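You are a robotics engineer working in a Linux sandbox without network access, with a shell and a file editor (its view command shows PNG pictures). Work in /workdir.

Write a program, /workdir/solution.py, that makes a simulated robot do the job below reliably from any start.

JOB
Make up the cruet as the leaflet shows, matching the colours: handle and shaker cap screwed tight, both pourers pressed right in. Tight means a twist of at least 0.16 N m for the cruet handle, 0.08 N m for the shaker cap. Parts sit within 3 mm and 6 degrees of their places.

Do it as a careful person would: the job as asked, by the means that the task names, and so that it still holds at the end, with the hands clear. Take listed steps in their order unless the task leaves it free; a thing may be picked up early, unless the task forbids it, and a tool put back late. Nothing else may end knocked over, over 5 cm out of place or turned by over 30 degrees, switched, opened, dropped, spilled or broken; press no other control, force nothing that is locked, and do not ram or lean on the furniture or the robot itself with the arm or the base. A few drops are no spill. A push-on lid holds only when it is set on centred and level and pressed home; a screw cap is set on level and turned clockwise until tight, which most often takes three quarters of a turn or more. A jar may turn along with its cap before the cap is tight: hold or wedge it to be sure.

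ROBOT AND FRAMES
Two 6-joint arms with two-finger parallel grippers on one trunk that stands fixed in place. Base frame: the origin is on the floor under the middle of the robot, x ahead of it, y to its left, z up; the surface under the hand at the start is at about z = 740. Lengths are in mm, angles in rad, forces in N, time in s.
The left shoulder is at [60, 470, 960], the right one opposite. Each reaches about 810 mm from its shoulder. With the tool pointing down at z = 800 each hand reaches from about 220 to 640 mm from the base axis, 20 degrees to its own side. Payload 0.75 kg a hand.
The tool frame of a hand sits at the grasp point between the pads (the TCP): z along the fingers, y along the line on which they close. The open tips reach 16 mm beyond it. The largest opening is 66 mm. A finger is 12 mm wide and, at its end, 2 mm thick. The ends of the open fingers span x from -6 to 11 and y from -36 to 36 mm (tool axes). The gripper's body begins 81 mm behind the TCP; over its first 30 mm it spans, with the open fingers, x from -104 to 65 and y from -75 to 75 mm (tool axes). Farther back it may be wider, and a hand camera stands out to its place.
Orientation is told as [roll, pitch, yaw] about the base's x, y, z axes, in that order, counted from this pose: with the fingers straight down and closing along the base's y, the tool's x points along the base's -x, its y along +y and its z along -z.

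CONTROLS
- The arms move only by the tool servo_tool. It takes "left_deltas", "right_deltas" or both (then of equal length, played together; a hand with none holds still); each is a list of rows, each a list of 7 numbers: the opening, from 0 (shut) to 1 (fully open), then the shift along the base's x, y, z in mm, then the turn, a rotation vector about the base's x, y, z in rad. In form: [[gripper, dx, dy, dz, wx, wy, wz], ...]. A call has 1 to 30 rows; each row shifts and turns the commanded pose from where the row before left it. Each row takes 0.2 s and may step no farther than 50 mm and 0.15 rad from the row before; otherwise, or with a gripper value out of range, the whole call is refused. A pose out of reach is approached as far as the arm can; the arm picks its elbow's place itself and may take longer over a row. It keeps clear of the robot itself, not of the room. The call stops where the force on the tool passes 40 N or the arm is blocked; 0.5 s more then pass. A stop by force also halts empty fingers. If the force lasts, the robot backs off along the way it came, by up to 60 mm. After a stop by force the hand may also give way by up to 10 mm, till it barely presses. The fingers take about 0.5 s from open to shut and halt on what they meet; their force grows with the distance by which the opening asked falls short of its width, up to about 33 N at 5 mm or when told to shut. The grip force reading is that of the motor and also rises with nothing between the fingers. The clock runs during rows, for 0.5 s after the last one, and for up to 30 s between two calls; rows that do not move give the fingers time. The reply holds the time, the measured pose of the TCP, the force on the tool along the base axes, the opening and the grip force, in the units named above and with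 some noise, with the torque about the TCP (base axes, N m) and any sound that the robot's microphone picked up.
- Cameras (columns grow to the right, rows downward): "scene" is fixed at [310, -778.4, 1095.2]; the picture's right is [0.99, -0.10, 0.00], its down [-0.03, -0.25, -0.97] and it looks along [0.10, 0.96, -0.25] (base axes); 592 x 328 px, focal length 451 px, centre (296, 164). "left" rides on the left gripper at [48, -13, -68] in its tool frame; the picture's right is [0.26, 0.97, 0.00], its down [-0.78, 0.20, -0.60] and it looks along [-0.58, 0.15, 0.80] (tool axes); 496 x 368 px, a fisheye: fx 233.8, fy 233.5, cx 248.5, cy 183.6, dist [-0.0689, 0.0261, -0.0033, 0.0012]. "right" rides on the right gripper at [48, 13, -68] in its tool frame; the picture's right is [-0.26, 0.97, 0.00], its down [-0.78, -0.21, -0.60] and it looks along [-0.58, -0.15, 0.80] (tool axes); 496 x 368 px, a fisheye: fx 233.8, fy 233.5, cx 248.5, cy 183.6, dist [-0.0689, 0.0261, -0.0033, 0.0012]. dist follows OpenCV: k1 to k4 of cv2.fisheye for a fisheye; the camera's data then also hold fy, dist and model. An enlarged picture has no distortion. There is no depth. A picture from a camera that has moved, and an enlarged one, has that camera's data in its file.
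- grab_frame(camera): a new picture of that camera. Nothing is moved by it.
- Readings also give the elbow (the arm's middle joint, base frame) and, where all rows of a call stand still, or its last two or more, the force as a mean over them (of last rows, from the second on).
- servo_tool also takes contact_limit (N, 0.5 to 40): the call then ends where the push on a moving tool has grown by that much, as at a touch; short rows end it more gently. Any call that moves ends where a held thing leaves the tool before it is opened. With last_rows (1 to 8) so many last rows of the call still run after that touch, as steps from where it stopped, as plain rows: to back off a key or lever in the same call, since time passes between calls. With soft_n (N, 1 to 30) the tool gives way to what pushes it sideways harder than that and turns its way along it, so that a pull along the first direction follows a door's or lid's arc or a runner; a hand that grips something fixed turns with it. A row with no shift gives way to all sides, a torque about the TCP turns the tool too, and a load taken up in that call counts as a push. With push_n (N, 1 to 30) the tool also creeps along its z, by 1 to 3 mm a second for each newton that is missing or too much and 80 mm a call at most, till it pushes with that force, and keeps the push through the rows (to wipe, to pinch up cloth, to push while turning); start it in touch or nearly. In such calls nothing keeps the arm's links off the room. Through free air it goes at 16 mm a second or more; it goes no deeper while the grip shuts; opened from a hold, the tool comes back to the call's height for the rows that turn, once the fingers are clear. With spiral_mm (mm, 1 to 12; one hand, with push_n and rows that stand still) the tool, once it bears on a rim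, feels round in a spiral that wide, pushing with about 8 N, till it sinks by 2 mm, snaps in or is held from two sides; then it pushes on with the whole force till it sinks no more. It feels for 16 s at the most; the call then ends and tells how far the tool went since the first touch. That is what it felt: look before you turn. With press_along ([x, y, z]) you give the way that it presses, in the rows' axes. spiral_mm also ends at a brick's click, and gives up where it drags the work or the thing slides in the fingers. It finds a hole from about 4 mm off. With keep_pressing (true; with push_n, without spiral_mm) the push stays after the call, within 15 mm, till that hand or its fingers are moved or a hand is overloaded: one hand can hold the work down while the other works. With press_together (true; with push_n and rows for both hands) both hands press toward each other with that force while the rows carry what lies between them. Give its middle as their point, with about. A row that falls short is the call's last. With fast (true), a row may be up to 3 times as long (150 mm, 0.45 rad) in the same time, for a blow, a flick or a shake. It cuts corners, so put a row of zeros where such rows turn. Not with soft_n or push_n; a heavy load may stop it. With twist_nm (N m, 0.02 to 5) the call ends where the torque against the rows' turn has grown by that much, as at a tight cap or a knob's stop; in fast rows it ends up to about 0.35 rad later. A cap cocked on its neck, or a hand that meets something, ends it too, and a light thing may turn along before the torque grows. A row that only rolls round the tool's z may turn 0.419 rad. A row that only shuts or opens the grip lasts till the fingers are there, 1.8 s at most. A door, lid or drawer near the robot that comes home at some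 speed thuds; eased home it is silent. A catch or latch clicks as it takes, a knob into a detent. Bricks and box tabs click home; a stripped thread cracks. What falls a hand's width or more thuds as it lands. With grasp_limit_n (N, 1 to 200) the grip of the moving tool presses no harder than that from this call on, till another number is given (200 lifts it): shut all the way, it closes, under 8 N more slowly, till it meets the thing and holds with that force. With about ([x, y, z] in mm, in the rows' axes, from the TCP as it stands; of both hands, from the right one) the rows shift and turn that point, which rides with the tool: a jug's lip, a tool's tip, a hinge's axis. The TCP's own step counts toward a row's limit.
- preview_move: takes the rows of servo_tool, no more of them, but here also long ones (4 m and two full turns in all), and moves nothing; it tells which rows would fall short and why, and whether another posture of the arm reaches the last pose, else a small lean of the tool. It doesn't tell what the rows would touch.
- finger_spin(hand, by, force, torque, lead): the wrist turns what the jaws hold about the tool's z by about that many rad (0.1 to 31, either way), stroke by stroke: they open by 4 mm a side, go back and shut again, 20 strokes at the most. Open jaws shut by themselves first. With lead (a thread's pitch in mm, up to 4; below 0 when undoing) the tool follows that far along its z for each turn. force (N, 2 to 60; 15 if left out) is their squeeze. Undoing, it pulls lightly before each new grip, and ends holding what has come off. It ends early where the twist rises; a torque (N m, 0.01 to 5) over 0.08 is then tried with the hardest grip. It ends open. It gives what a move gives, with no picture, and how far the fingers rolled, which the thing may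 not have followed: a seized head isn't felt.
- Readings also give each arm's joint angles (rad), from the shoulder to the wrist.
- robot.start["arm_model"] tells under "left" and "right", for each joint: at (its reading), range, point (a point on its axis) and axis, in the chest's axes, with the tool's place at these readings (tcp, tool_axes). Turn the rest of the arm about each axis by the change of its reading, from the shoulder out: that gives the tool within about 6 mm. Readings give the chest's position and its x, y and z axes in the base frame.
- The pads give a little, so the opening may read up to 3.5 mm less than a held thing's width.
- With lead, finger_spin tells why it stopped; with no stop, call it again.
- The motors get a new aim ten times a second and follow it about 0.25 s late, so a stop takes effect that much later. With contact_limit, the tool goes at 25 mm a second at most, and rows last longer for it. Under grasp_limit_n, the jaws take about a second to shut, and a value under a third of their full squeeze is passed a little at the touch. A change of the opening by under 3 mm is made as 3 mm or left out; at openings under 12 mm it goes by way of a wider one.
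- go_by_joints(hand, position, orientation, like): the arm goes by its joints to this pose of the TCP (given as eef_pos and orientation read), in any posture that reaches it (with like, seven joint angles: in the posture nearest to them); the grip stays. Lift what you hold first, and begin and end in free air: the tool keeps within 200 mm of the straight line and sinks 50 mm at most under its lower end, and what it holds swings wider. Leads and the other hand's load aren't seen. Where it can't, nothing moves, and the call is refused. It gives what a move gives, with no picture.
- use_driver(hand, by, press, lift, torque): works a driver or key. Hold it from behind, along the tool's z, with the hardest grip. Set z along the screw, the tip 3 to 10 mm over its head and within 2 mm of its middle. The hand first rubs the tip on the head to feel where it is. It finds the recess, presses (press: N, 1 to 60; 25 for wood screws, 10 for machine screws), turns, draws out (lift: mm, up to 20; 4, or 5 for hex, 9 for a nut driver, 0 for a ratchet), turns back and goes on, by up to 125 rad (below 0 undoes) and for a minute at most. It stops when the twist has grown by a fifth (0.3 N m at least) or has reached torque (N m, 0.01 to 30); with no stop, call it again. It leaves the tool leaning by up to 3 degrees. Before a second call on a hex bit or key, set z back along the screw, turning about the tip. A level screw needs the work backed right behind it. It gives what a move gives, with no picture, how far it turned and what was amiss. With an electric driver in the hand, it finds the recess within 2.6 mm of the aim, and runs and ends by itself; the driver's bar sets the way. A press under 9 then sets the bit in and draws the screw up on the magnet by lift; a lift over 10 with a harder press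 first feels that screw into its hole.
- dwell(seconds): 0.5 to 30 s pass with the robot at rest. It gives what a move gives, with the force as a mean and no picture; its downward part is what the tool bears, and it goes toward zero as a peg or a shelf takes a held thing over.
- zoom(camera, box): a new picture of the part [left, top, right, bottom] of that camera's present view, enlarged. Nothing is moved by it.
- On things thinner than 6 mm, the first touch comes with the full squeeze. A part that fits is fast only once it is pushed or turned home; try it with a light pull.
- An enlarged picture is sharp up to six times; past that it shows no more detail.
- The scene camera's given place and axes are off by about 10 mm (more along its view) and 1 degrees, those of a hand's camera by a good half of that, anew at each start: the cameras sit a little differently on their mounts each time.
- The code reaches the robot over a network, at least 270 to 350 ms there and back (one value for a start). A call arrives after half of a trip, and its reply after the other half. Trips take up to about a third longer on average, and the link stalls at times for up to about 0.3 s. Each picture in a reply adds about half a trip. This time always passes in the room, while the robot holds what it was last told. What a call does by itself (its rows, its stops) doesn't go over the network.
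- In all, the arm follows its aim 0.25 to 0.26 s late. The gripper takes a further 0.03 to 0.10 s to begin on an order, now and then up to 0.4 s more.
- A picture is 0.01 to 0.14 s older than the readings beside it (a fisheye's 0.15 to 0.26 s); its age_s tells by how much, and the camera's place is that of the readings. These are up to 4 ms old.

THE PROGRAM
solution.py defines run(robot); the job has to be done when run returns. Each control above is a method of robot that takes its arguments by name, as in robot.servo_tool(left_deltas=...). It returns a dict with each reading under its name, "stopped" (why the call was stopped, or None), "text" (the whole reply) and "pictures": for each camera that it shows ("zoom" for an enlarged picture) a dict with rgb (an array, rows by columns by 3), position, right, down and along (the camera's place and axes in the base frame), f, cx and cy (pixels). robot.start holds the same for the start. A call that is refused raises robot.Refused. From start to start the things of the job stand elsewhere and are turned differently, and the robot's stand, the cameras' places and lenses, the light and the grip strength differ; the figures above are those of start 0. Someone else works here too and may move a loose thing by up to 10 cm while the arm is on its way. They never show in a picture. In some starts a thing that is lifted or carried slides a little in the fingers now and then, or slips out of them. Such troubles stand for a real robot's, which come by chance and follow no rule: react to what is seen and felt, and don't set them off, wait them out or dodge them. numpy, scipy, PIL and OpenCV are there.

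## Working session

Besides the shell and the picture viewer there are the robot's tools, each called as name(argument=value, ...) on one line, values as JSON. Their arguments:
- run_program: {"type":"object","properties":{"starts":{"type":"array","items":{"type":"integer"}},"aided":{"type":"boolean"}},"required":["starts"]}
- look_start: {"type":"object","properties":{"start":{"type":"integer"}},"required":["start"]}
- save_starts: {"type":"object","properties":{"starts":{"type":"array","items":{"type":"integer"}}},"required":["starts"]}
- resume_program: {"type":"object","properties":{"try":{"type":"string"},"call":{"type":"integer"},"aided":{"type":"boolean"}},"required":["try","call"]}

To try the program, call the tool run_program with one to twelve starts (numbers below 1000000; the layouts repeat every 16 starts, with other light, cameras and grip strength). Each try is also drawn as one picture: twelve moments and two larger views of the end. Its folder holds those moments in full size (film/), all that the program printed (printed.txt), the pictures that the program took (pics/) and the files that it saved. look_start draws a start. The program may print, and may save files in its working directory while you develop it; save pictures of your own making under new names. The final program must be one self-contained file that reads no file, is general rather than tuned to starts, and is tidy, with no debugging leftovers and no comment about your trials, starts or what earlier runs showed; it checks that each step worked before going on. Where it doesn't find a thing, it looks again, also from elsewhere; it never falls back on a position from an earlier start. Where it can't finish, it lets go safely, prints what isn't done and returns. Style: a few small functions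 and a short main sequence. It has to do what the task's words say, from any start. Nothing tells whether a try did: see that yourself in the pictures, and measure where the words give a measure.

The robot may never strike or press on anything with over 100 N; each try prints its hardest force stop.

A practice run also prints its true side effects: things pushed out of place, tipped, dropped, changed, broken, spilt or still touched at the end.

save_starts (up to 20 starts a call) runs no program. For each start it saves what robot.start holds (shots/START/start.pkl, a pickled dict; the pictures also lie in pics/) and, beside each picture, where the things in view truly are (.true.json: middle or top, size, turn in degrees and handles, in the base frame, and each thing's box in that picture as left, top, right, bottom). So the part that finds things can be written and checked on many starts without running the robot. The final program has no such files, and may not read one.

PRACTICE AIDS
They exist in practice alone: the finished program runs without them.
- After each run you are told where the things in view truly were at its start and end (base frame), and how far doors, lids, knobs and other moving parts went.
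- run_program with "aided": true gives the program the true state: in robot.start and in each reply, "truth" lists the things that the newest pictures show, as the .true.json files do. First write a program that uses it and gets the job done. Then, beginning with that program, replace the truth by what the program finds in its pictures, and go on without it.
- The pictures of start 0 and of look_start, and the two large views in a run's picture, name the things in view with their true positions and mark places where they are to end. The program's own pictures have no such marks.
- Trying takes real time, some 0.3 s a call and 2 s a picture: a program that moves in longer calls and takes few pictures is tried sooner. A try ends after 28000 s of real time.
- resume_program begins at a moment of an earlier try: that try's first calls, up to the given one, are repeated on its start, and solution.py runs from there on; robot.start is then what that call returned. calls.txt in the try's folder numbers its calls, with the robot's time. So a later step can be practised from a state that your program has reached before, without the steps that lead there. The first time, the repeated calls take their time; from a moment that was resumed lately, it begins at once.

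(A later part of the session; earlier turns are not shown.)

```bash
cd /workdir; d=$(ls -d runs/* | tail -1); cat $d/printed.txt | cut -c1-400; ls $d/pics
```

```text
3.13.15 (main, Aug  5 2026, 12:25:43) [GCC 15.3.0] /workdir/runs/004_start0 ['Refused', 'start']
down60 1.23 t 1.3 [326.1, 137.3, 943.2] [0.007, 0.005, -0.002] [0.4, -1.1, 3.2] 66.1 [] None
t: 1.3
left_eef_pos: [326.1, 137.3, 943.2]
left_orientation: [0.007, 0.005, -0.002]
left_contact_force: [0.4, -1.1, 3.2]
left_ft_torque: [0.06, 0.01, -0.02]
left_finger_gap: 66.1
left_grip_force: 0.1
left_joint angles: [0.895, 0.283, 0.0, 1.587, 0.0, 1.279, 0.894]
left_elbow: [148.1, 360.1, 1230.9]
right_eef_pos: [366.4, -200.8, 1026.7]
right_orientation: [-0.011, 0.014, 0.005]
right_contact_force: [1.6, 0.7, 1.0]
right_ft_torque: [-0.04, 0.06, 0.01]
right_finger_gap: 66.1
right_grip_force: 0.0
right_joint angles: [0.721, 0.18, 0.0, 1.452, 0.002, 1.529, 0.714]
right_elbow: [143.9, -396.0, 1245.0]
left joints allow a turn about the tool's z of: [3.84, -2.094]
chest position: [-0.1, -0.1, 960.1]
chest axes: [[1.0, 0.0, 0.0], [0.0, 1.0, 0.0], [0.0, 0.0, 1.0]]
dict_keys(['stopped', 'text', 't', 'left_eef_pos', 'left_orientation', 'left_contact_force', 'left_ft_torque', 'left_finger_gap', 'left_grip_force', 'left_joint angles', 'left_elbow', 'right_eef_pos', 'right_orientation', 'right_contact_force', 'right_ft_torque', 'right_finger_gap', 'right_grip_force', 'right_joint angles', 'right_elbow', "left joints allow a turn about the tool's z of", 'chest po
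dwell 1.44 t 3.1 [326.2, 137.3, 942.4] [0.007, 0.005, -0.002] [1.0, -1.3, 3.0] 66.1 [] None
x+1 0.82 t 4.1 [326.1, 137.4, 941.9] [0.007, 0.005, -0.002] [-0.8, -0.1, 2.3] 66.1 [] None
x+1 0.86 t 5.2 [326.1, 137.5, 941.3] [0.009, 0.007, -0.002] [-1.7, 2.0, 0.9] 66.1 [] None
x+1 1.36 t 6.2 [326.0, 137.9, 940.2] [0.011, 0.009, -0.002] [-2.4, 1.4, 1.2] 66.1 [] None
z+2 0.83 t 7.3 [325.7, 138.4, 940.2] [0.014, 0.01, -0.002] [-3.3, 2.6, -0.4] 66.1 [] None
z+2 0.77 t 8.3 [325.5, 138.5, 940.2] [0.016, 0.012, -0.002] [-2.1, 1.4, -0.4] 66.1 [] None
z+2 0.99 t 9.3 [324.8, 139.4, 940.4] [0.019, 0.016, -0.002] [-4.3, 3.5, -1.4] 66.1 [] None
0 0.67 t 10.4 [324.9, 139.4, 940.5] [0.019, 0.016, -0.002] [-4.3, 2.8, -1.4] 66.1 [] None
0 1.29 t 11.4 [325.0, 139.3, 940.7] [0.019, 0.014, -0.002] [-3.8, 2.5, -1.8] 66.1 [] None
left hand would fall short: row 1, 2 (row 1: the arm is stretched; short by 273.0 mm and 0.0 rad; no clear posture reaches the last pose from here) 0.662259578704834
gbj 1.33 t 13.0 [396.3, 153.6, 940.8] [0.016, 0.016, 0.005] [-7.4, 6.0, -0.7] 66.1 [] None
t: 13.0
left_eef_pos: [396.3, 153.6, 940.8]
left_orientation: [0.016, 0.016, 0.005]
left_contact_force: [-7.4, 6.0, -0.7]
left_ft_torque: [-0.04, -0.03, 0.09]
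left_finger_gap: 66.1
left_grip_force: 0.0
left_joint angles: [0.754, 0.412, 0.0, 1.396, 0.0, 1.356, 0.757]
left_elbow: [186.9, 350.0, 1211.0]
right_eef_pos: [366.3, -200.8, 1026.6]
right_orientation: [-0.011, 0.014, 0.005]
right_contact_force: [1.3, -0.3, 1.3]
right_ft_torque: [-0.05, 0.06, 0.0]
right_finger_gap: 66.1
right_grip_force: 0.1
right_joint angles: [0.721, 0.178, 0.0, 1.452, 0.002, 1.527, 0.714]
right_elbow: [143.9, -396.0, 1245.0]
chest position: [-0.1, -0.1, 960.1]
chest axes: [[1.0, 0.0, 0.0], [0.0, 1.0, 0.0], [0.0, 0.0, 1.0]]
taken dict_keys(['stopped', 'text', 'taken', 'truth', 'pictures']) 1.2561111450195312
000_left.json
000_left.png
000_right.json
000_right.png
000_scene.json
000_scene.png
015_left.json
015_left.png
```

```bash
cd /workdir; cat > dev0.py <<'E'
import numpy as np, time, pickle
from scipy.spatial.transform import Rotation as Rot
R0=np.diag([-1.,1,-1])
def rpy2R(o): return Rot.from_euler('xyz',o).as_matrix()@R0
def R2rpy(R): return Rot.from_matrix(R@R0).as_euler('xyz')
def tool(az,tilt,roll=0): return Rot.from_euler('ZY',[np.radians(az),-np.radians(tilt)]).as_matrix()@R0@Rot.from_rotvec([0,0,np.radians(roll)]).as_matrix()
LOG=[]
class Arm:
    def __init__(s,robot,h):
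        s.r=robot;s.h=h;s.last=robot.start;s.p=np.array(robot.start[h+'_eef_pos'],float);s.R=rpy2R(robot.start[h+'_orientation']);s.g=1
    def go(s,p,R=None,g=None,step=30,hold=1,**kw):
        if R is None:R=s.R
        if g is not None:s.g=g
        d=np.array(p,float)-s.p;w=Rot.from_matrix(R@s.R.T).as_rotvec()
        n=int(max(1,np.ceil(np.linalg.norm(d)/step),np.ceil(np.linalg.norm(w)/.13)))
        rows=[[s.g,*map(float,d/n),*map(float,w/n)]]*n+[[s.g,0,0,0,0,0,0]]*hold
        for i in range(0,len(rows),30):
            r=s.r.servo_tool(**{s.h+'_deltas':rows[i:i+30]},**kw)
        s.p=np.array(p,float);s.R=R;s.last=r
        if r['stopped']:print('STOP',r['stopped'])
        LOG.append(('go',s.h,s.p.copy(),s.R.copy(),r))
        return r
    def pic(s):
        r=s.r.grab_frame(camera=s.h);LOG.append(('pic',s.h,s.p.copy(),s.R.copy(),s.last,r));return r
def proj(c,P):
    d=np.asarray(P,float)-c['position'];x,y,z=d@c['right'],d@c['down'],d@c['along']
    if 'dist' in c:
        r=np.hypot(x,y);t=np.arctan2(r,z);k=c['dist'];t=t*(1+k[0]*t**2+k[1]*t**4+k[2]*t**6+k[3]*t**8)
        return np.stack([c['cx']+c['f']*t*x/r,c['cy']+c['fy']*t*y/r],-1)
    return np.stack([c['cx']+c['f']*x/z,c['cy']+c['f']*y/z],-1)
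def zoomat(robot,cam,c,P,w,h=None):
    u,v=proj(c,P);h=h or w
    r=robot.zoom(camera=cam,box=[int(u-w/2),int(v-h/2),int(u+w/2),int(v+h/2)]);LOG.append(('zoom',cam,r));return r
def save(): pickle.dump(LOG,open('log.pkl','wb'))
E
cat dev0.py > solution.py; cat >> solution.py <<'E'
def run(robot):
    S=robot.start['pictures']['scene'];T={t['name']:t for t in robot.start['truth']}
    L=Arm(robot,'left');Rr=Arm(robot,'right')
    for n,w in [('cruet stand',110),('oil bottle',100),('vinegar bottle',150),('salt shaker',80),('pepper pot',99),('cruet handle',170),('red pourer',80),('shaker cap',80)]:
        zoomat(robot,'scene',S,T[n]['centre'],w,w*.55)
    for g,az in [(1,0),(1,90),(0,90),(0,0)]:
        r=Rr.go([330,-280,880],tool(az,0),g,hold=3)
        zoomat(robot,'scene',S,np.array(r['right_eef_pos'])+[0,0,70],330,180)
        zoomat(robot,'scene',S,np.array(r['right_eef_pos'])+[0,0,20],140,77)
        Rr.pic()
    Rr.go([330,-280,1000],tool(0,0),1)
    r=L.go([560,60,990],tool(-20,35),1)
    c=L.pic()['pictures']['left']
    zoomat(robot,'left',c,[772,-2,873],260)
    zoomat(robot,'left',c,[740,-100,800],90)
    zoomat(robot,'left',c,[740,0,800],90)
    save()
E
```

```text
(no output)
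```

run_program(starts=[0], aided=true)

```text
start 0: the program ran to its end; ended at 29 s after 30 calls; force stops 0; side effects: none; picture: runs/005_start0/film.png
truly, at the start (base frame, mm): cruet stand middle [460.0, 23.0, 756.0], turned -89.0 degrees; oil bottle middle [465.0, 197.0, 793.0], turned 21.0 degrees; vinegar bottle middle [369.0, -204.0, 793.0], turned -140.0 degrees; salt shaker middle [398.0, 200.0, 767.0], turned -84.0 degrees; pepper pot middle [473.0, -201.0, 769.0], turned -108.0 degrees; cruet handle middle [593.0, 25.0, 826.0], turned 90.0 degrees; green pourer middle [607.0, 204.0, 751.0], turned 176.0 degrees; red pourer middle [607.0, -108.0, 751.0], turned 88.0 degrees; shaker cap middle [340.0, 141.0, 747.0], turned 75.0 degrees; burner bar middle [583.0, -258.0, 775.0], turned -90.0 degrees; burner bar middle [583.0, -292.0, 775.0], turned -90.0 degrees; burner bar middle [583.0, -326.0, 775.0], turned -90.0 degrees; slotted block middle [583.0, -292.0, 751.0], turned -90.0 degrees; cruet parts block middle [593.0, 25.0, 751.0], turned -90.0 degrees; thumb nut middle [698.0, -275.0, 747.0], turned 90.0 degrees
truly, at the end (base frame, mm): cruet stand middle [460.0, 23.0, 756.0], turned -89.0 degrees; oil bottle middle [465.0, 197.0, 793.0], turned 21.0 degrees; vinegar bottle middle [369.0, -204.0, 793.0], turned -140.0 degrees; salt shaker middle [398.0, 200.0, 767.0], turned -84.0 degrees; pepper pot middle [473.0, -201.0, 769.0], turned -108.0 degrees; cruet handle middle [593.0, 25.0, 826.0], turned 90.0 degrees; green pourer middle [607.0, 204.0, 751.0], turned 176.0 degrees; red pourer middle [607.0, -108.0, 751.0], turned 88.0 degrees; shaker cap middle [340.0, 141.0, 747.0], turned 75.0 degrees;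 cruet parts block middle [593.0, 25.0, 751.0], turned -90.0 degrees; cruet leaflet middle [772.0, -2.0, 873.0], turned -87.0 degrees; burner bar middle [583.0, -292.0, 775.0], turned -90.0 degrees; burner bar middle [583.0, -258.0, 775.0], turned -90.0 degrees; burner bar middle [583.0, -326.0, 775.0], turned -90.0 degrees; slotted block middle [583.0, -292.0, 751.0], turned -90.0 degrees; burner frame middle [605.0, -500.0, 794.0], turned -90.0 degrees
```

```bash
cd /workdir; cat > mont.py <<'E'
import sys
from PIL import Image, ImageDraw
def mont(fs,cols,out='v/m.png',scale=1):
    ims=[Image.open(f).convert('RGB') if isinstance(f,str) else Image.fromarray(f) for f in fs]
    if scale!=1: ims=[i.resize((int(i.width*scale),int(i.height*scale)),Image.LANCZOS) for i in ims]
    w=max(i.width for i in ims);h=max(i.height for i in ims)
    W=Image.new('RGB',(w*cols,h*((len(ims)+cols-1)//cols)))
    for k,i in enumerate(ims):
        W.paste(i,((k%cols)*w,(k//cols)*h))
        if isinstance(fs[k],str): ImageDraw.Draw(W).text(((k%cols)*w+2,(k//cols)*h+2),fs[k].split('/')[-1][:-4],fill=(255,255,0))
    W.save(out)
if __name__=='__main__': mont(sys.argv[3:],int(sys.argv[1]),scale=float(sys.argv[2]))
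E
d=$(ls -d runs/* | tail -1); ls $d/pics/*.png | tr '\n' ' '; python3 mont.py 2 1 $(ls $d/pics/*zoom.png | head -8); cp v/m.png v/m1.png;  python3 mont.py 2 1 $(ls $d/pics/*zoom.png | sed -n 9,16p)
```

```text
runs/005_start0/pics/000_left.png runs/005_start0/pics/000_right.png runs/005_start0/pics/000_scene.png runs/005_start0/pics/001_zoom.png runs/005_start0/pics/002_zoom.png runs/005_start0/pics/003_zoom.png runs/005_start0/pics/004_zoom.png runs/005_start0/pics/005_zoom.png runs/005_start0/pics/006_zoom.png runs/005_start0/pics/007_zoom.png runs/005_start0/pics/008_zoom.png runs/005_start0/pics/011_zoom.png runs/005_start0/pics/012_zoom.png runs/005_start0/pics/013_right.png runs/005_start0/pics/016_zoom.png runs/005_start0/pics/017_zoom.png runs/005_start0/pics/018_right.png runs/005_start0/pics/020_zoom.png runs/005_start0/pics/021_zoom.png runs/005_start0/pics/022_right.png runs/005_start0/pics/025_zoom.png runs/005_start0/pics/026_zoom.png runs/005_start0/pics/027_right.png runs/005_start0/pics/031_left.png runs/005_start0/pics/032_zoom.png runs/005_start0/pics/033_zoom.png runs/005_start0/pics/034_zoom.png 
```

View /workdir/v/m1.png

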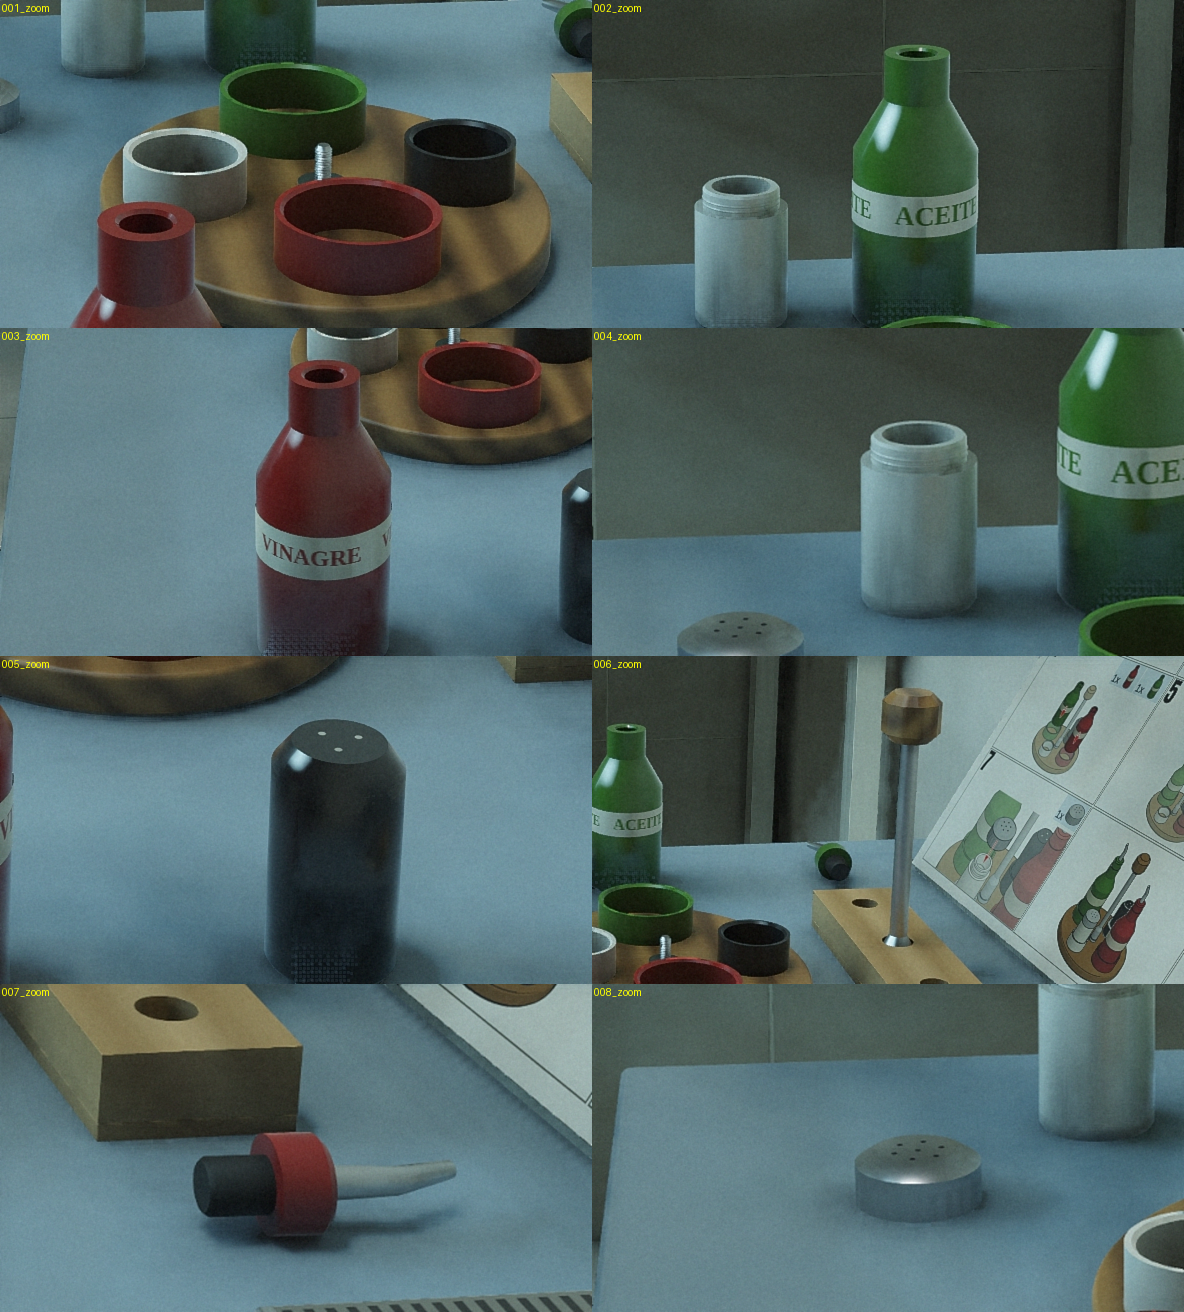

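View /workdir/v/m.png

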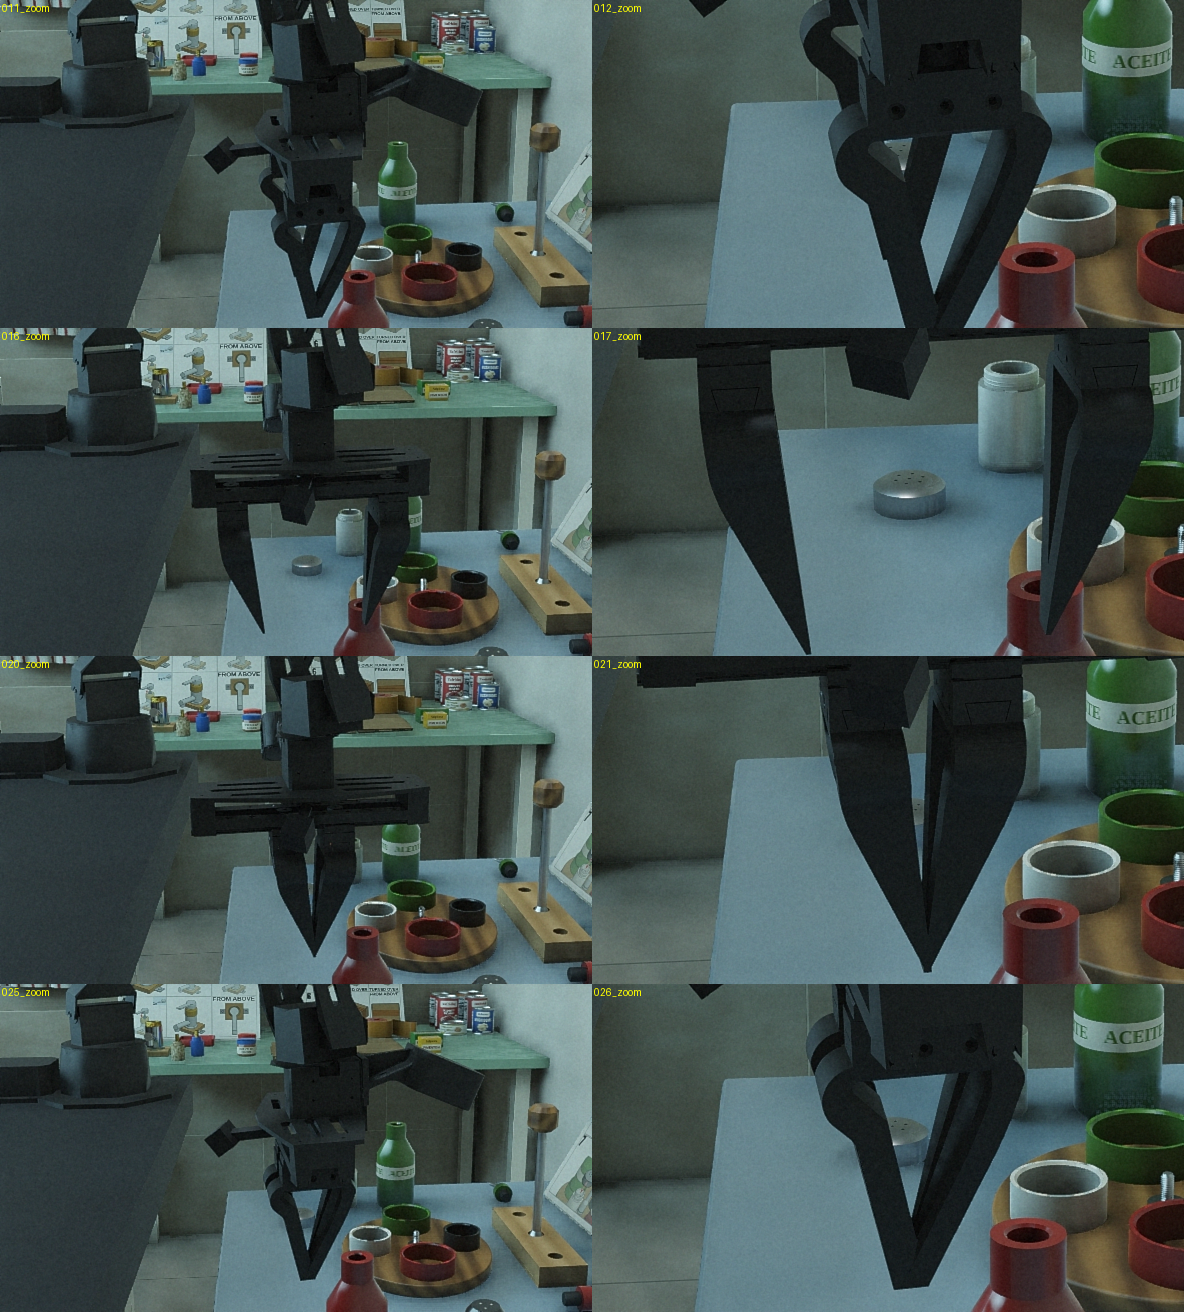

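```bash
cd /workdir; d=$(ls -d runs/* | tail -1); python3 mont.py 3 1 $d/pics/{013_right,022_right,031_left,032_zoom,033_zoom,034_zoom}.png
```

```text
(no output)
```

View /workdir/v/m.png

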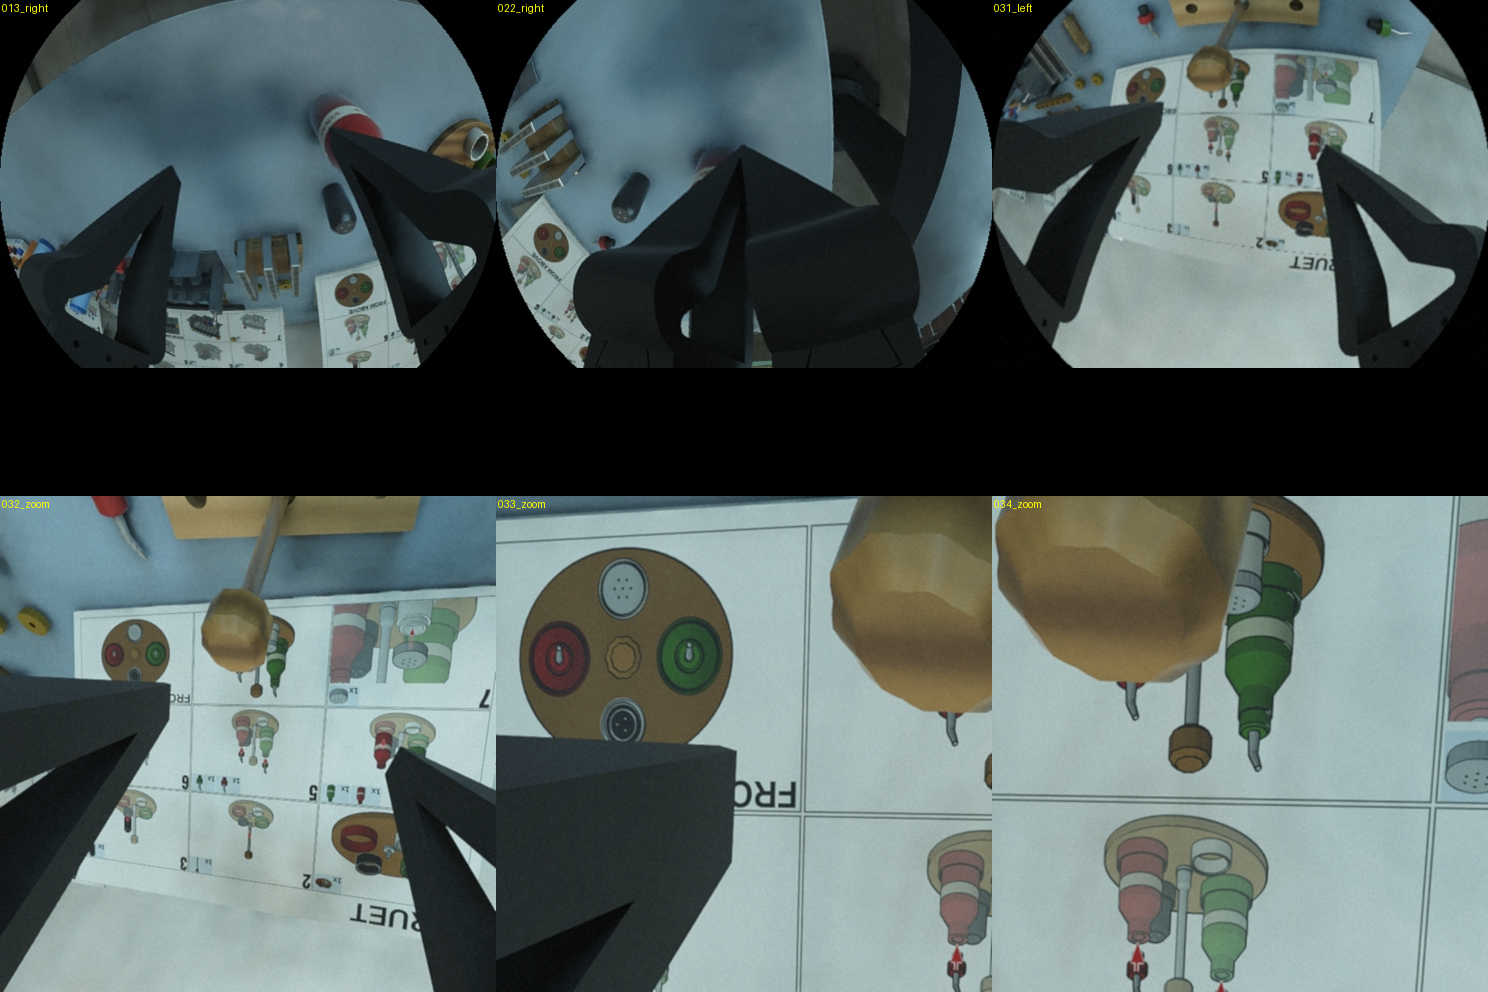

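```bash
cd /workdir; cat dev0.py > solution.py; cat >> solution.py <<'E'
def run(robot):
    S=robot.start['pictures']['scene'];T={t['name']:t for t in robot.start['truth']}
    L=Arm(robot,'left');Rr=Arm(robot,'right')
    pickle.dump(robot.start,open('start.pkl','wb'))
    for n,w in [('cruet stand',120),('oil bottle',110),('vinegar bottle',170),('salt shaker',99),('pepper pot',99),('cruet handle',99),('red pourer',99),('green pourer',99),('shaker cap',99),('cruet parts block',120)]:
        if n in T: zoomat(robot,'scene',S,T[n]['centre'],w,w*.55)
    rng=np.random.default_rng(0)
    C=np.array(T['cruet stand']['centre'])
    L.go([300,380,1000],tool(0,0)); Rr.go([300,-380,1000],tool(0,0))
    for A,sg in((L,1),(Rr,-1)):
        sh=np.array([60,470*sg]);a0=np.degrees(np.arctan2(*(C[:2]-sh)[::-1]))
        for i in range(22):
            while 1:
                az=a0+rng.uniform(-50,50);tilt=rng.uniform(-10,40);R=tool(az,tilt,rng.uniform(-20,20))
                look=R@np.array([-.3,0,.95]);d=rng.uniform(150,260)
                p=C-look*d+rng.uniform(-20,20,3)
                w=p-200*R[:,2]
                if p[2]>895 and np.linalg.norm(w-[*sh,960])<590 and np.linalg.norm(w-[*sh,960])>250 and p[0]>200: break
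            A.go(p,R,hold=3);A.pic()
        A.go([300,380*sg,1000],tool(0,0))
    save()
E
```

```text
(no output)
```

run_program(starts=[4,14], aided=true)

```text
start 4: the program ran to its end; ended at 158 s after 102 calls; force stops 0; side effects: none; picture: runs/006_start4/film.png
truly, at the start (base frame, mm): cruet stand middle [440.0, 23.0, 756.0], turned -87.0 degrees; oil bottle middle [488.0, 221.0, 793.0], turned -74.0 degrees; vinegar bottle middle [481.0, -196.0, 793.0], turned -173.0 degrees; salt shaker middle [314.0, 85.0, 767.0], turned -75.0 degrees; pepper pot middle [395.0, -189.0, 769.0], turned -67.0 degrees; cruet handle middle [542.0, 76.0, 753.0], turned -87.0 degrees; green pourer middle [613.0, 145.0, 751.0], turned -145.0 degrees; red pourer middle [622.0, -95.0, 751.0], turned -82.0 degrees; shaker cap middle [333.0, 186.0, 747.0], turned 107.0 degrees; burner bar middle [583.0, -258.0, 775.0], turned -90.0 degrees; burner bar middle [583.0, -292.0, 775.0], turned -90.0 degrees; burner bar middle [583.0, -326.0, 775.0], turned -90.0 degrees; slotted block middle [583.0, -292.0, 751.0], turned -90.0 degrees; cruet parts block middle [599.0, 1.0, 751.0], turned -91.0 degrees; thumb nut middle [698.0, -275.0, 747.0], turned 90.0 degrees; thumb nut middle [698.0, -335.0, 747.0], turned 90.0 degrees
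truly, at the end (base frame, mm): cruet stand middle [440.0, 23.0, 756.0], turned -87.0 degrees; oil bottle middle [488.0, 221.0, 793.0], turned -74.0 degrees; vinegar bottle middle [481.0, -196.0, 793.0], turned -173.0 degrees; salt shaker middle [314.0, 85.0, 767.0], turned -75.0 degrees; pepper pot middle [395.0, -189.0, 769.0], turned -67.0 degrees; cruet handle middle [542.0, 76.0, 753.0], turned -87.0 degrees; green pourer middle [613.0, 145.0, 751.0], turned -145.0 degrees; red pourer middle [622.0, -95.0, 751.0], turned -82.0 degrees; shaker cap middle [333.0, 186.0, 747.0], turned 107.0 degrees; burner bar middle [583.0, -326.0, 775.0], turned -90.0 degrees; burner bar middle [583.0, -292.0, 775.0], turned -90.0 degrees; burner bar middle [583.0, -258.0, 775.0], turned -90.0 degrees; slotted block middle [583.0, -292.0, 751.0], turned -90.0 degrees; burner frame middle [605.0, -500.0, 794.0], turned -90.0 degrees

start 14: the program ran to its end; ended at 160 s after 102 calls; force stops 0; side effects: none; picture: runs/006_start14/film.png
truly, at the start (base frame, mm): cruet stand middle [386.0, 113.0, 756.0], turned -93.0 degrees; oil bottle middle [579.0, 308.0, 793.0], turned -3.0 degrees; vinegar bottle middle [351.0, -137.0, 793.0], turned 83.0 degrees; salt shaker middle [409.0, 318.0, 767.0], turned 36.0 degrees; pepper pot middle [327.0, -28.0, 769.0], turned -145.0 degrees; cruet handle middle [603.0, 83.0, 752.0], turned 176.0 degrees; green pourer middle [535.0, 187.0, 779.0], turned -83.0 degrees; red pourer middle [557.0, -37.0, 751.0], turned -90.0 degrees; shaker cap middle [278.0, 264.0, 747.0], turned 75.0 degrees; burner bar middle [533.0, -158.0, 775.0], turned -90.0 degrees; burner bar middle [533.0, -192.0, 775.0], turned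 -90.0 degrees; burner bar middle [533.0, -226.0, 775.0], turned -90.0 degrees; slotted block middle [533.0, -192.0, 751.0], turned -90.0 degrees; cruet parts block middle [543.0, 128.0, 751.0], turned -83.0 degrees; thumb nut middle [648.0, -175.0, 747.0], turned 90.0 degrees; cruet leaflet middle [740.0, 68.0, 873.0], turned -92.0 degrees
truly, at the end (base frame, mm): cruet stand middle [386.0, 113.0, 756.0], turned -93.0 degrees; oil bottle middle [579.0, 308.0, 793.0], turned -3.0 degrees; vinegar bottle middle [351.0, -137.0, 793.0], turned 83.0 degrees; salt shaker middle [409.0, 318.0, 767.0], turned 36.0 degrees; pepper pot middle [327.0, -28.0, 769.0], turned -145.0 degrees; cruet handle middle [603.0, 83.0, 752.0], turned 176.0 degrees; green pourer middle [535.0, 187.0, 779.0], turned -83.0 degrees; red pourer middle [557.0, -37.0, 751.0], turned -90.0 degrees; shaker cap middle [278.0, 264.0, 747.0], turned 75.0 degrees; burner frame middle [555.0, -400.0, 794.0], turned -90.0 degrees; burner bar middle [533.0, -226.0, 775.0], turned -90.0 degrees; burner bar middle [533.0, -574.0, 775.0], turned -90.0 degrees; burner bar middle [533.0, -192.0, 775.0], turned -90.0 degrees; burner bar middle [533.0, -608.0, 775.0], turned -90.0 degrees; slotted block middle [533.0, -192.0, 751.0], turned -90.0 degrees; burner bar middle [533.0, -158.0, 775.0], turned -90.0 degrees
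```

```bash
cd /workdir; d=runs/006_start14; e=runs/006_start4; python3 mont.py 2 1 $d/pics/00{1,6,7,8}_zoom.png $e/pics/00{6,7}_zoom.png; cp v/m.png v/m1.png; python3 mont.py 4 0.75 $(ls $d/pics/*_left.png | sed -n 2,7p) $(ls $d/pics/*_right.png | sed -n 2,7p)
```

```text
(no output)
```

View /workdir/v/m1.png

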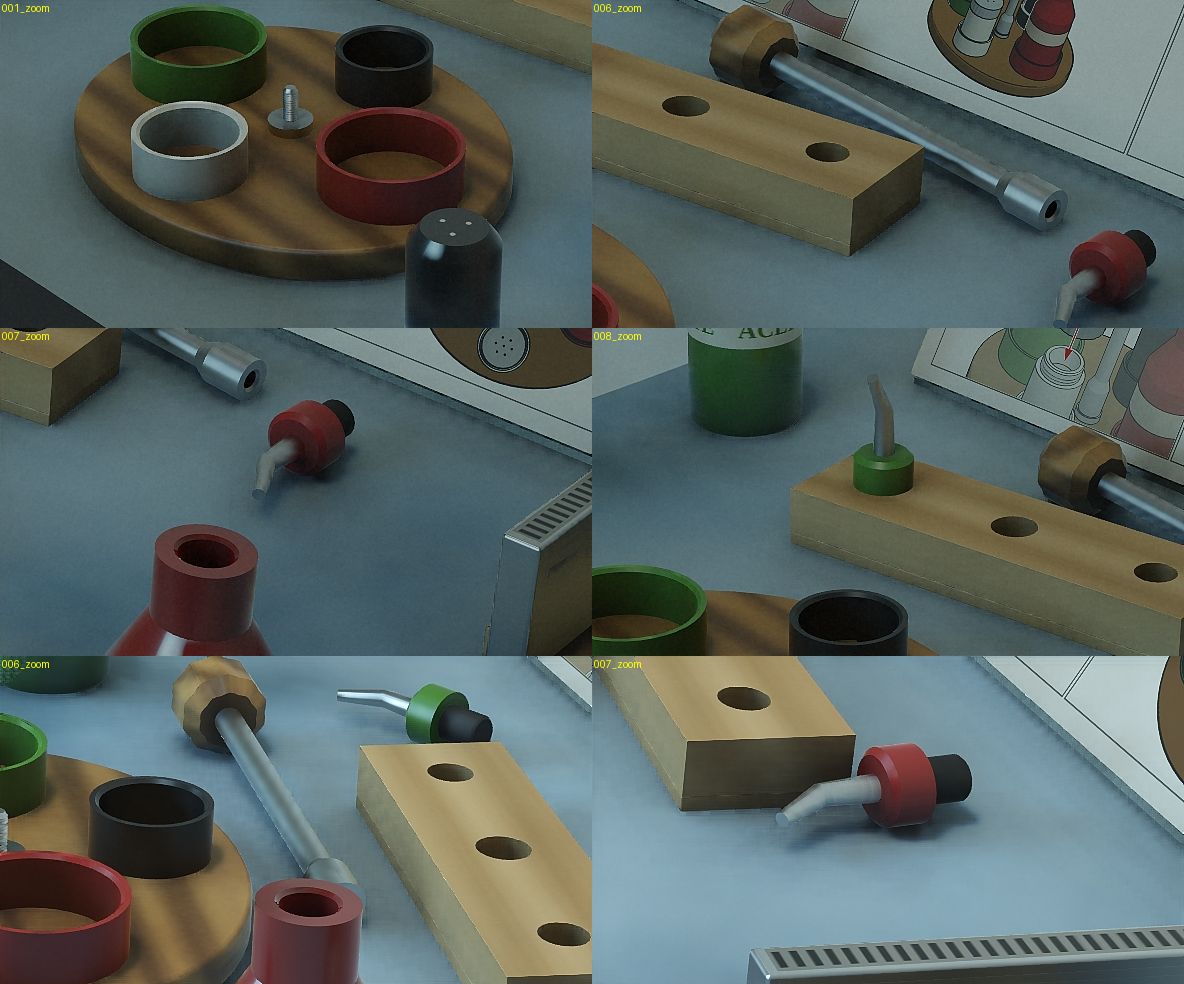

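View /workdir/v/m.png

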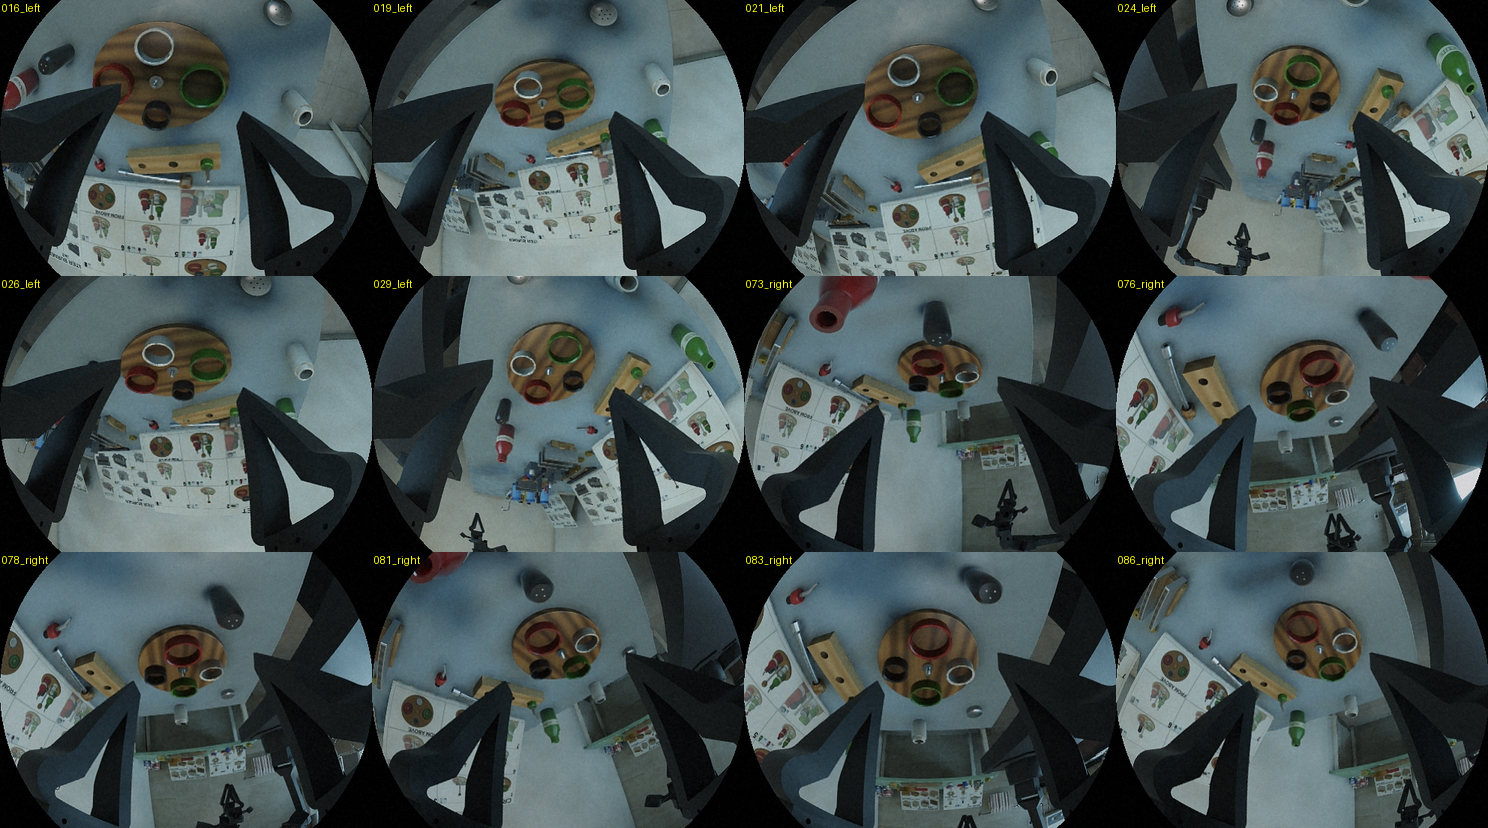

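```bash
cd /workdir; cat > kin.py <<'E'
import numpy as np
from scipy.spatial.transform import Rotation as Rot
J6=[0,1,3,4,5,6]
def rv(w): return Rot.from_rotvec(w).as_matrix()
class Kin:
    def __init__(s,start,h):
        m=start['arm_model'][h];c=np.array([0,0,960.])
        s.at=np.array(m['at'])[J6];s.pt=np.array(m['point'])[J6]+c;s.ax=np.array(m['axis'])[J6];s.ax/=np.linalg.norm(s.ax,axis=1)[:,None]
        s.tcp=np.array(m['tcp'])+c;s.R=Rot.from_matrix(np.array(m['tool_axes']).T).as_matrix();s.rng=np.array(m['range'])[J6]
    def fk(s,q,full=False):
        R=np.eye(3);t=np.zeros(3);A=[];P=[]
        for i in range(6):
            A.append(R@s.ax[i]);P.append(R@s.pt[i]+t)
            Ri=rv(s.ax[i]*(q[i]-s.at[i]));t=R@(s.pt[i]-Ri@s.pt[i])+t;R=R@Ri
        p=R@s.tcp+t;A=np.array(A);P=np.array(P)
        J=np.vstack([np.cross(A,p-P).T,A.T])
        if full: return p,R@s.R,J,A,P
        return p,R@s.R,J
    def ik(s,p,R,q):
        q=np.array(q,float)
        for i in range(30):
            a,b,J=s.fk(q);e=np.r_[p-a,Rot.from_matrix(R@b.T).as_rotvec()]
            W=np.array([1,1,1,200,200,200.]);Jw=J*W[:,None]
            q+=np.linalg.solve(Jw.T@Jw+np.eye(6)*1,Jw.T@(e*W))
        return q
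E
cat > an1.py <<'E'
import pickle,numpy as np
from kin import *
from dev0 import rpy2R
np.set_printoptions(precision=1,suppress=True,linewidth=200)
for run in ['runs/006_start4','runs/006_start14']:
  st=pickle.load(open(run+'/start.pkl','rb'));LOG=pickle.load(open(run+'/log.pkl','rb'))
  for h in ['left','right']:
    K=Kin(st,h);qp=K.at
    print(run,h); D=[];E=[]
    for e in LOG:
        if e[0]=='go' and e[1]==h:
            r=e[4];q=np.array(r[h+'_joint angles'])[J6]
            p,R,J=K.fk(q);qc=K.ik(e[2],e[3],q)
            tau=J.T@np.r_[np.array(r[h+'_contact_force'])/1000,r[h+'_ft_torque']]
            if run[-2:]=='t4' and h=='left': print('dq',(qc-qp)*1000,'err',(qc-q)*1000,'tau*10',tau*10,'fk-read',p-r[h+'_eef_pos'],'cmd-read',e[2]-r[h+'_eef_pos'])
            D.append(qc-qp);E.append(qc-q);qp=qc
    D=np.array(D);E=np.array(E)*1000
    for j in range(6):
        a=E[D[:,j]>.04,j];b=E[D[:,j]<-.04,j]
        print(j,'pos %.1f+-%.1f neg %.1f+-%.1f'%(a.mean(),a.std(),b.mean(),b.std()))
E
python3 an1.py
```

```text
runs/006_start4 left
dq [-405.5 -672.3  748.5    0.6  -97.2 -402.2] err [ -4.4   1.8  17.8  -9.6 -15.1  -5.3] tau*10 [  0.4   1.8 -12.9   1.  -10.3   1.1] fk-read [ 0.1 -0.1  0.2] cmd-read [-0.3  3.3 -5.5]
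dq [ 524.5  970.3 -980.6  -15.8  -48.6  221.4] err [  9.1  13.  -25.8 -10.4  13.2   1.1] tau*10 [-4.6  8.7 26.9 -1.3 18.6 -0.4] fk-read [0.3 0.2 0.1] cmd-read [ 0.3 -4.2  0.9]
dq [ 142.8 -488.6  697.9 -184.2 -396.8 -220.3] err [ 13.9  -7.6   4.1 -19.6  -6.6  12.8] tau*10 [  3.3  -1.6 -24.6   0.8 -14.9   1.3] fk-read [ 0.2  0.3 -0. ] cmd-read [-2.  -2.   2.8]
dq [-133.2  493.3 -828.3  208.7  600.7 -186.6] err [  2.7   9.7 -16.1 -11.9   6.2   1.3] tau*10 [ 0.6 11.5 29.4 -0.6 20.9  0.7] fk-read [-0.1 -0.3  0.6] cmd-read [ 2.  -1.4  0.3]
dq [ -387.6  -363.6   651.8   400.5  -493.8 -1477.2] err [  4.1 -27.9  24.7 -12.4 -39.6  -5. ] tau*10 [ -5.1  -1.8 -24.7   2.3 -17.2   0.4] fk-read [-0.3  0.3 -0.2] cmd-read [1.  1.5 5.1]
dq [ 522.5  -72.   231.1 -685.8 -305.4 1837.2] err [  9.6  15.1 -11.2 -14.2   5.9  22.3] tau*10 [-4.4 -2.7  8.2 -0.8  5.9 -0.4] fk-read [-0.5 -0.1 -0.7] cmd-read [-1.2 -3.4 -3.8]
dq [ -339.1    37.4  -302.5   411.4   382.3 -1362.9] err [  4.6  -1.4   7.4 -19.8 -28.8   7.4] tau*10 [ 5.   8.1 25.5  0.4 14.5  1. ] fk-read [-0.2  0.1 -0.5] cmd-read [ 3.5 -0.7 -1.6]
dq [ 246.7   92.2 -157.4 -164.   163.6 1146.3] err [ 12.2   6.7  -7.1 -14.8  -1.2  17.7] tau*10 [ 0.2  5.1 23.5 -0.1 15.1 -1. ] fk-read [ 0.5  0.2 -0.5] cmd-read [-0.6 -3.3 -1.4]
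dq [ 398.8  -77.6  397.9 -558.  -386.2 1256.6] err [ 2.  13.1 -1.2  5.2 -3.5  6.3] tau*10 [  1.7 -10.5 -11.4  -1.9  -2.5  -0.1] fk-read [-0.2 -0.1  0.4] cmd-read [-1.8 -0.9 -5.4]
dq [ -476.6   368.2  -660.    575.1   389.4 -1558.8] err [  2.4   4.4  -7.2 -14.7  -5.1   3.6] tau*10 [ 3.5 10.4 29.5  1.8 19.9  1.1] fk-read [ 0.   0.  -0.2] cmd-read [ 2.9 -1.  -0.2]
dq [ 283.5 -666.1 1126.9 -754.4 -840.1 1162.4] err [ 13.9   8.2  -2.2 -35.1   0.8  42.9] tau*10 [  0.8   0.9 -20.9  -2.8  -7.9  -0.4] fk-read [ 0.2 -0.1  0.1] cmd-read [-1.8 -3.5 -0.9]
dq [ 278.7  488.4 -681.    25.1  673.9  626.1] err [  4.6  15.6 -25.3  18.    4.7   3.1] tau*10 [-12.1   1.7  18.2   0.7  12.2  -1.1] fk-read [0.2 0.4 0.2] cmd-read [-3.2 -5.5 -1.8]
dq [ -695.9  -520.7   479.1   947.2  -413.9 -2373.2] err [  4.7  -6.1   1.8 -27.8 -27.2  18.9] tau*10 [ 4.6 12.3  9.6  1.1  1.4  0.5] fk-read [ 0.  -0.2 -0.1] cmd-read [ 4.6 -0.9  3.1]
dq [  -23.5   591.4 -1003.3  -105.7   774.8  -311.1] err [  5.2 -13.6  22.5 -26.6 -35.4  -2.2] tau*10 [ 3.  11.9 29.9  0.4 20.6  0.8] fk-read [-0.5 -0.3 -0.4] cmd-read [ 2.7  0.5 -0.6]
dq [ 248.3  227.4 -279.8 -115.2  111.7 1903. ] err [ 2.4  4.8 -7.4  6.2  4.3  2.8] tau*10 [-4.  13.8 30.8 -1.  24.6 -1. ] fk-read [ 0.2 -0.4  0.3] cmd-read [-1.6 -2.3 -0.1]
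dq [ -83.  -350.3  494.4    6.8 -204.  -854.7] err [  3.4 -17.5  10.  -18.   -9.8  -2.9] tau*10 [ -0.6  -3.6 -26.6  -0.5 -19.2   0.8] fk-read [0.4 0.1 0.4] cmd-read [1.4 1.8 6. ]
dq [ -74.4 -160.7  271.5   63.2 -280.9 -717.1] err [  6.  -23.2  25.5 -23.8 -31.7   9. ] tau*10 [  1.1   5.1 -20.6   1.1 -16.9   0.6] fk-read [0.3 0.  0.5] cmd-read [0.7 1.8 4.1]
dq [ 381.1  132.4 -256.1 -285.6  221.5 1674.5] err [ 6.1  8.2 -7.6 -0.4 -2.2  6.5] tau*10 [-5.1  6.3 19.4 -0.  13.7 -0.7] fk-read [ 0.1  0.4 -0.7] cmd-read [-1.6 -3.2 -2.2]
dq [ -70.9 -236.5  558.  -143.2 -435.3 -459. ] err [  0.1   0.7   2.4 -15.7  -3.6  11.5] tau*10 [  7.    1.7 -20.7   1.  -13.3   1.3] fk-read [-0.1 -0.3  0.4] cmd-read [1.8 0.3 0.3]
dq [-220.7  383.1 -714.6  374.7  599.5 -532.6] err [  4.4   6.8  -5.2 -16.   -4.   -2.2] tau*10 [ 4.9  8.3 26.8  1.8 18.4  0.8] fk-read [0.  0.4 0.1] cmd-read [ 2.  -0.6 -1.7]
dq [ -411.5    -5.5   242.    529.2  -347.9 -1934.7] err [  2.9 -16.7  34.8  -1.8 -58.9 -13.9] tau*10 [12.1 -1.4 15.   0.3 12.9  0.6] fk-read [0.1 0.1 0.3] cmd-read [ 2.8  0.1 -1.6]
dq [ 145.2 -329.6  264.4 -267.1  -51.3  845.4] err [ 19.1 -25.4  26.2 -24.9 -35.2  16.5] tau*10 [ -7.4   1.  -19.   -0.3 -14.   -0.3] fk-read [ 0.2 -0.1  0. ] cmd-read [-3.2 -2.   3. ]
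dq [ 168.2  161.9 -282.4 -160.4  213.5  591.8] err [ 12.3   4.5  -1.2 -19.2 -15.8  13.3] tau*10 [-3.6  7.5 22.5 -2.9 13.4 -1. ] fk-read [-0.2  0.3 -0.3] cmd-read [ 0.5 -3.5 -2.1]
dq [-423.8 -674.8  731.1 -102.4   73.6  723.4] err [  0.6  -4.2  22.8  -9.6 -15.1  11.7] tau*10 [  2.1  -1.2 -16.5   0.6 -10.4  -0.8] fk-read [ 0.3 -0.   0. ] cmd-read [-2.   2.7 -5.6]
0 pos 9.6+-5.1 neg 2.6+-2.7
1 pos 6.0+-7.4 neg -6.1+-14.2
2 pos 12.0+-13.6 neg -6.6+-13.1
3 pos -16.0+-7.5 neg -14.1+-12.1
4 pos -8.4+-13.2 neg -16.2+-20.0
5 pos 13.1+-11.5 neg 2.5+-8.7
runs/006_start4 right
0 pos 9.8+-4.2 neg 1.8+-5.1
1 pos -13.4+-16.2 neg -15.9+-11.3
2 pos 12.7+-10.7 neg 17.5+-28.6
3 pos -28.6+-39.5 neg -17.8+-13.0
4 pos -30.7+-23.2 neg -15.1+-15.5
5 pos 18.1+-12.8 neg 13.6+-36.7
runs/006_start14 left
0 pos 8.5+-6.3 neg 3.0+-4.5
1 pos 10.3+-5.2 neg -1.7+-11.5
2 pos 2.7+-8.2 neg -14.9+-5.9
3 pos -13.3+-8.4 neg -6.6+-11.3
4 pos -4.6+-9.1 neg -11.8+-12.7
5 pos 9.8+-9.4 neg 8.3+-8.3
runs/006_start14 right
0 pos 12.6+-6.9 neg 5.8+-2.7
1 pos 5.2+-11.0 neg -6.1+-11.7
2 pos 0.0+-14.7 neg -7.2+-18.4
3 pos -34.4+-34.1 neg -29.2+-22.6
4 pos -24.3+-21.5 neg -15.2+-22.4
5 pos 30.3+-22.8 neg 22.6+-36.8
```

```bash
cd /workdir; cat dev0.py > solution.py; cat kin.py >> solution.py; cat >> solution.py <<'E'
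def run(robot):
    pickle.dump(robot.start,open('start.pkl','wb'))
    L=Arm(robot,'left');K=Kin(robot.start,'left')
    p0=np.array([450,60,930.]);R=tool(-40,30)
    r=L.go(p0,R,hold=3)
    q0=K.ik(p0,R,np.array(r['left_joint angles'])[J6])
    seq=[10,20,30,40,35,30,25,20,15,10,5,0,-5,-10,-15,-20,-25,-30,-40,-35,-30,-25,-20,-15,-10,-5,0,5,10,15,20,25,30]
    for s in seq:
        p,R,_=K.fk(q0+s/1000); L.go(p,R,hold=0)
    for i in range(4):
        r=robot.dwell(seconds=2);LOG.append(('go','left',L.p,L.R,r))
    for s in [-40,0,40,0]:
        p,R,_=K.fk(q0+s/1000); L.go(p,R,hold=0)
        for i in range(2):
            r=robot.dwell(seconds=2);LOG.append(('go','left',L.p,L.R,r))
    save()
E
```

```text
(no output)
```

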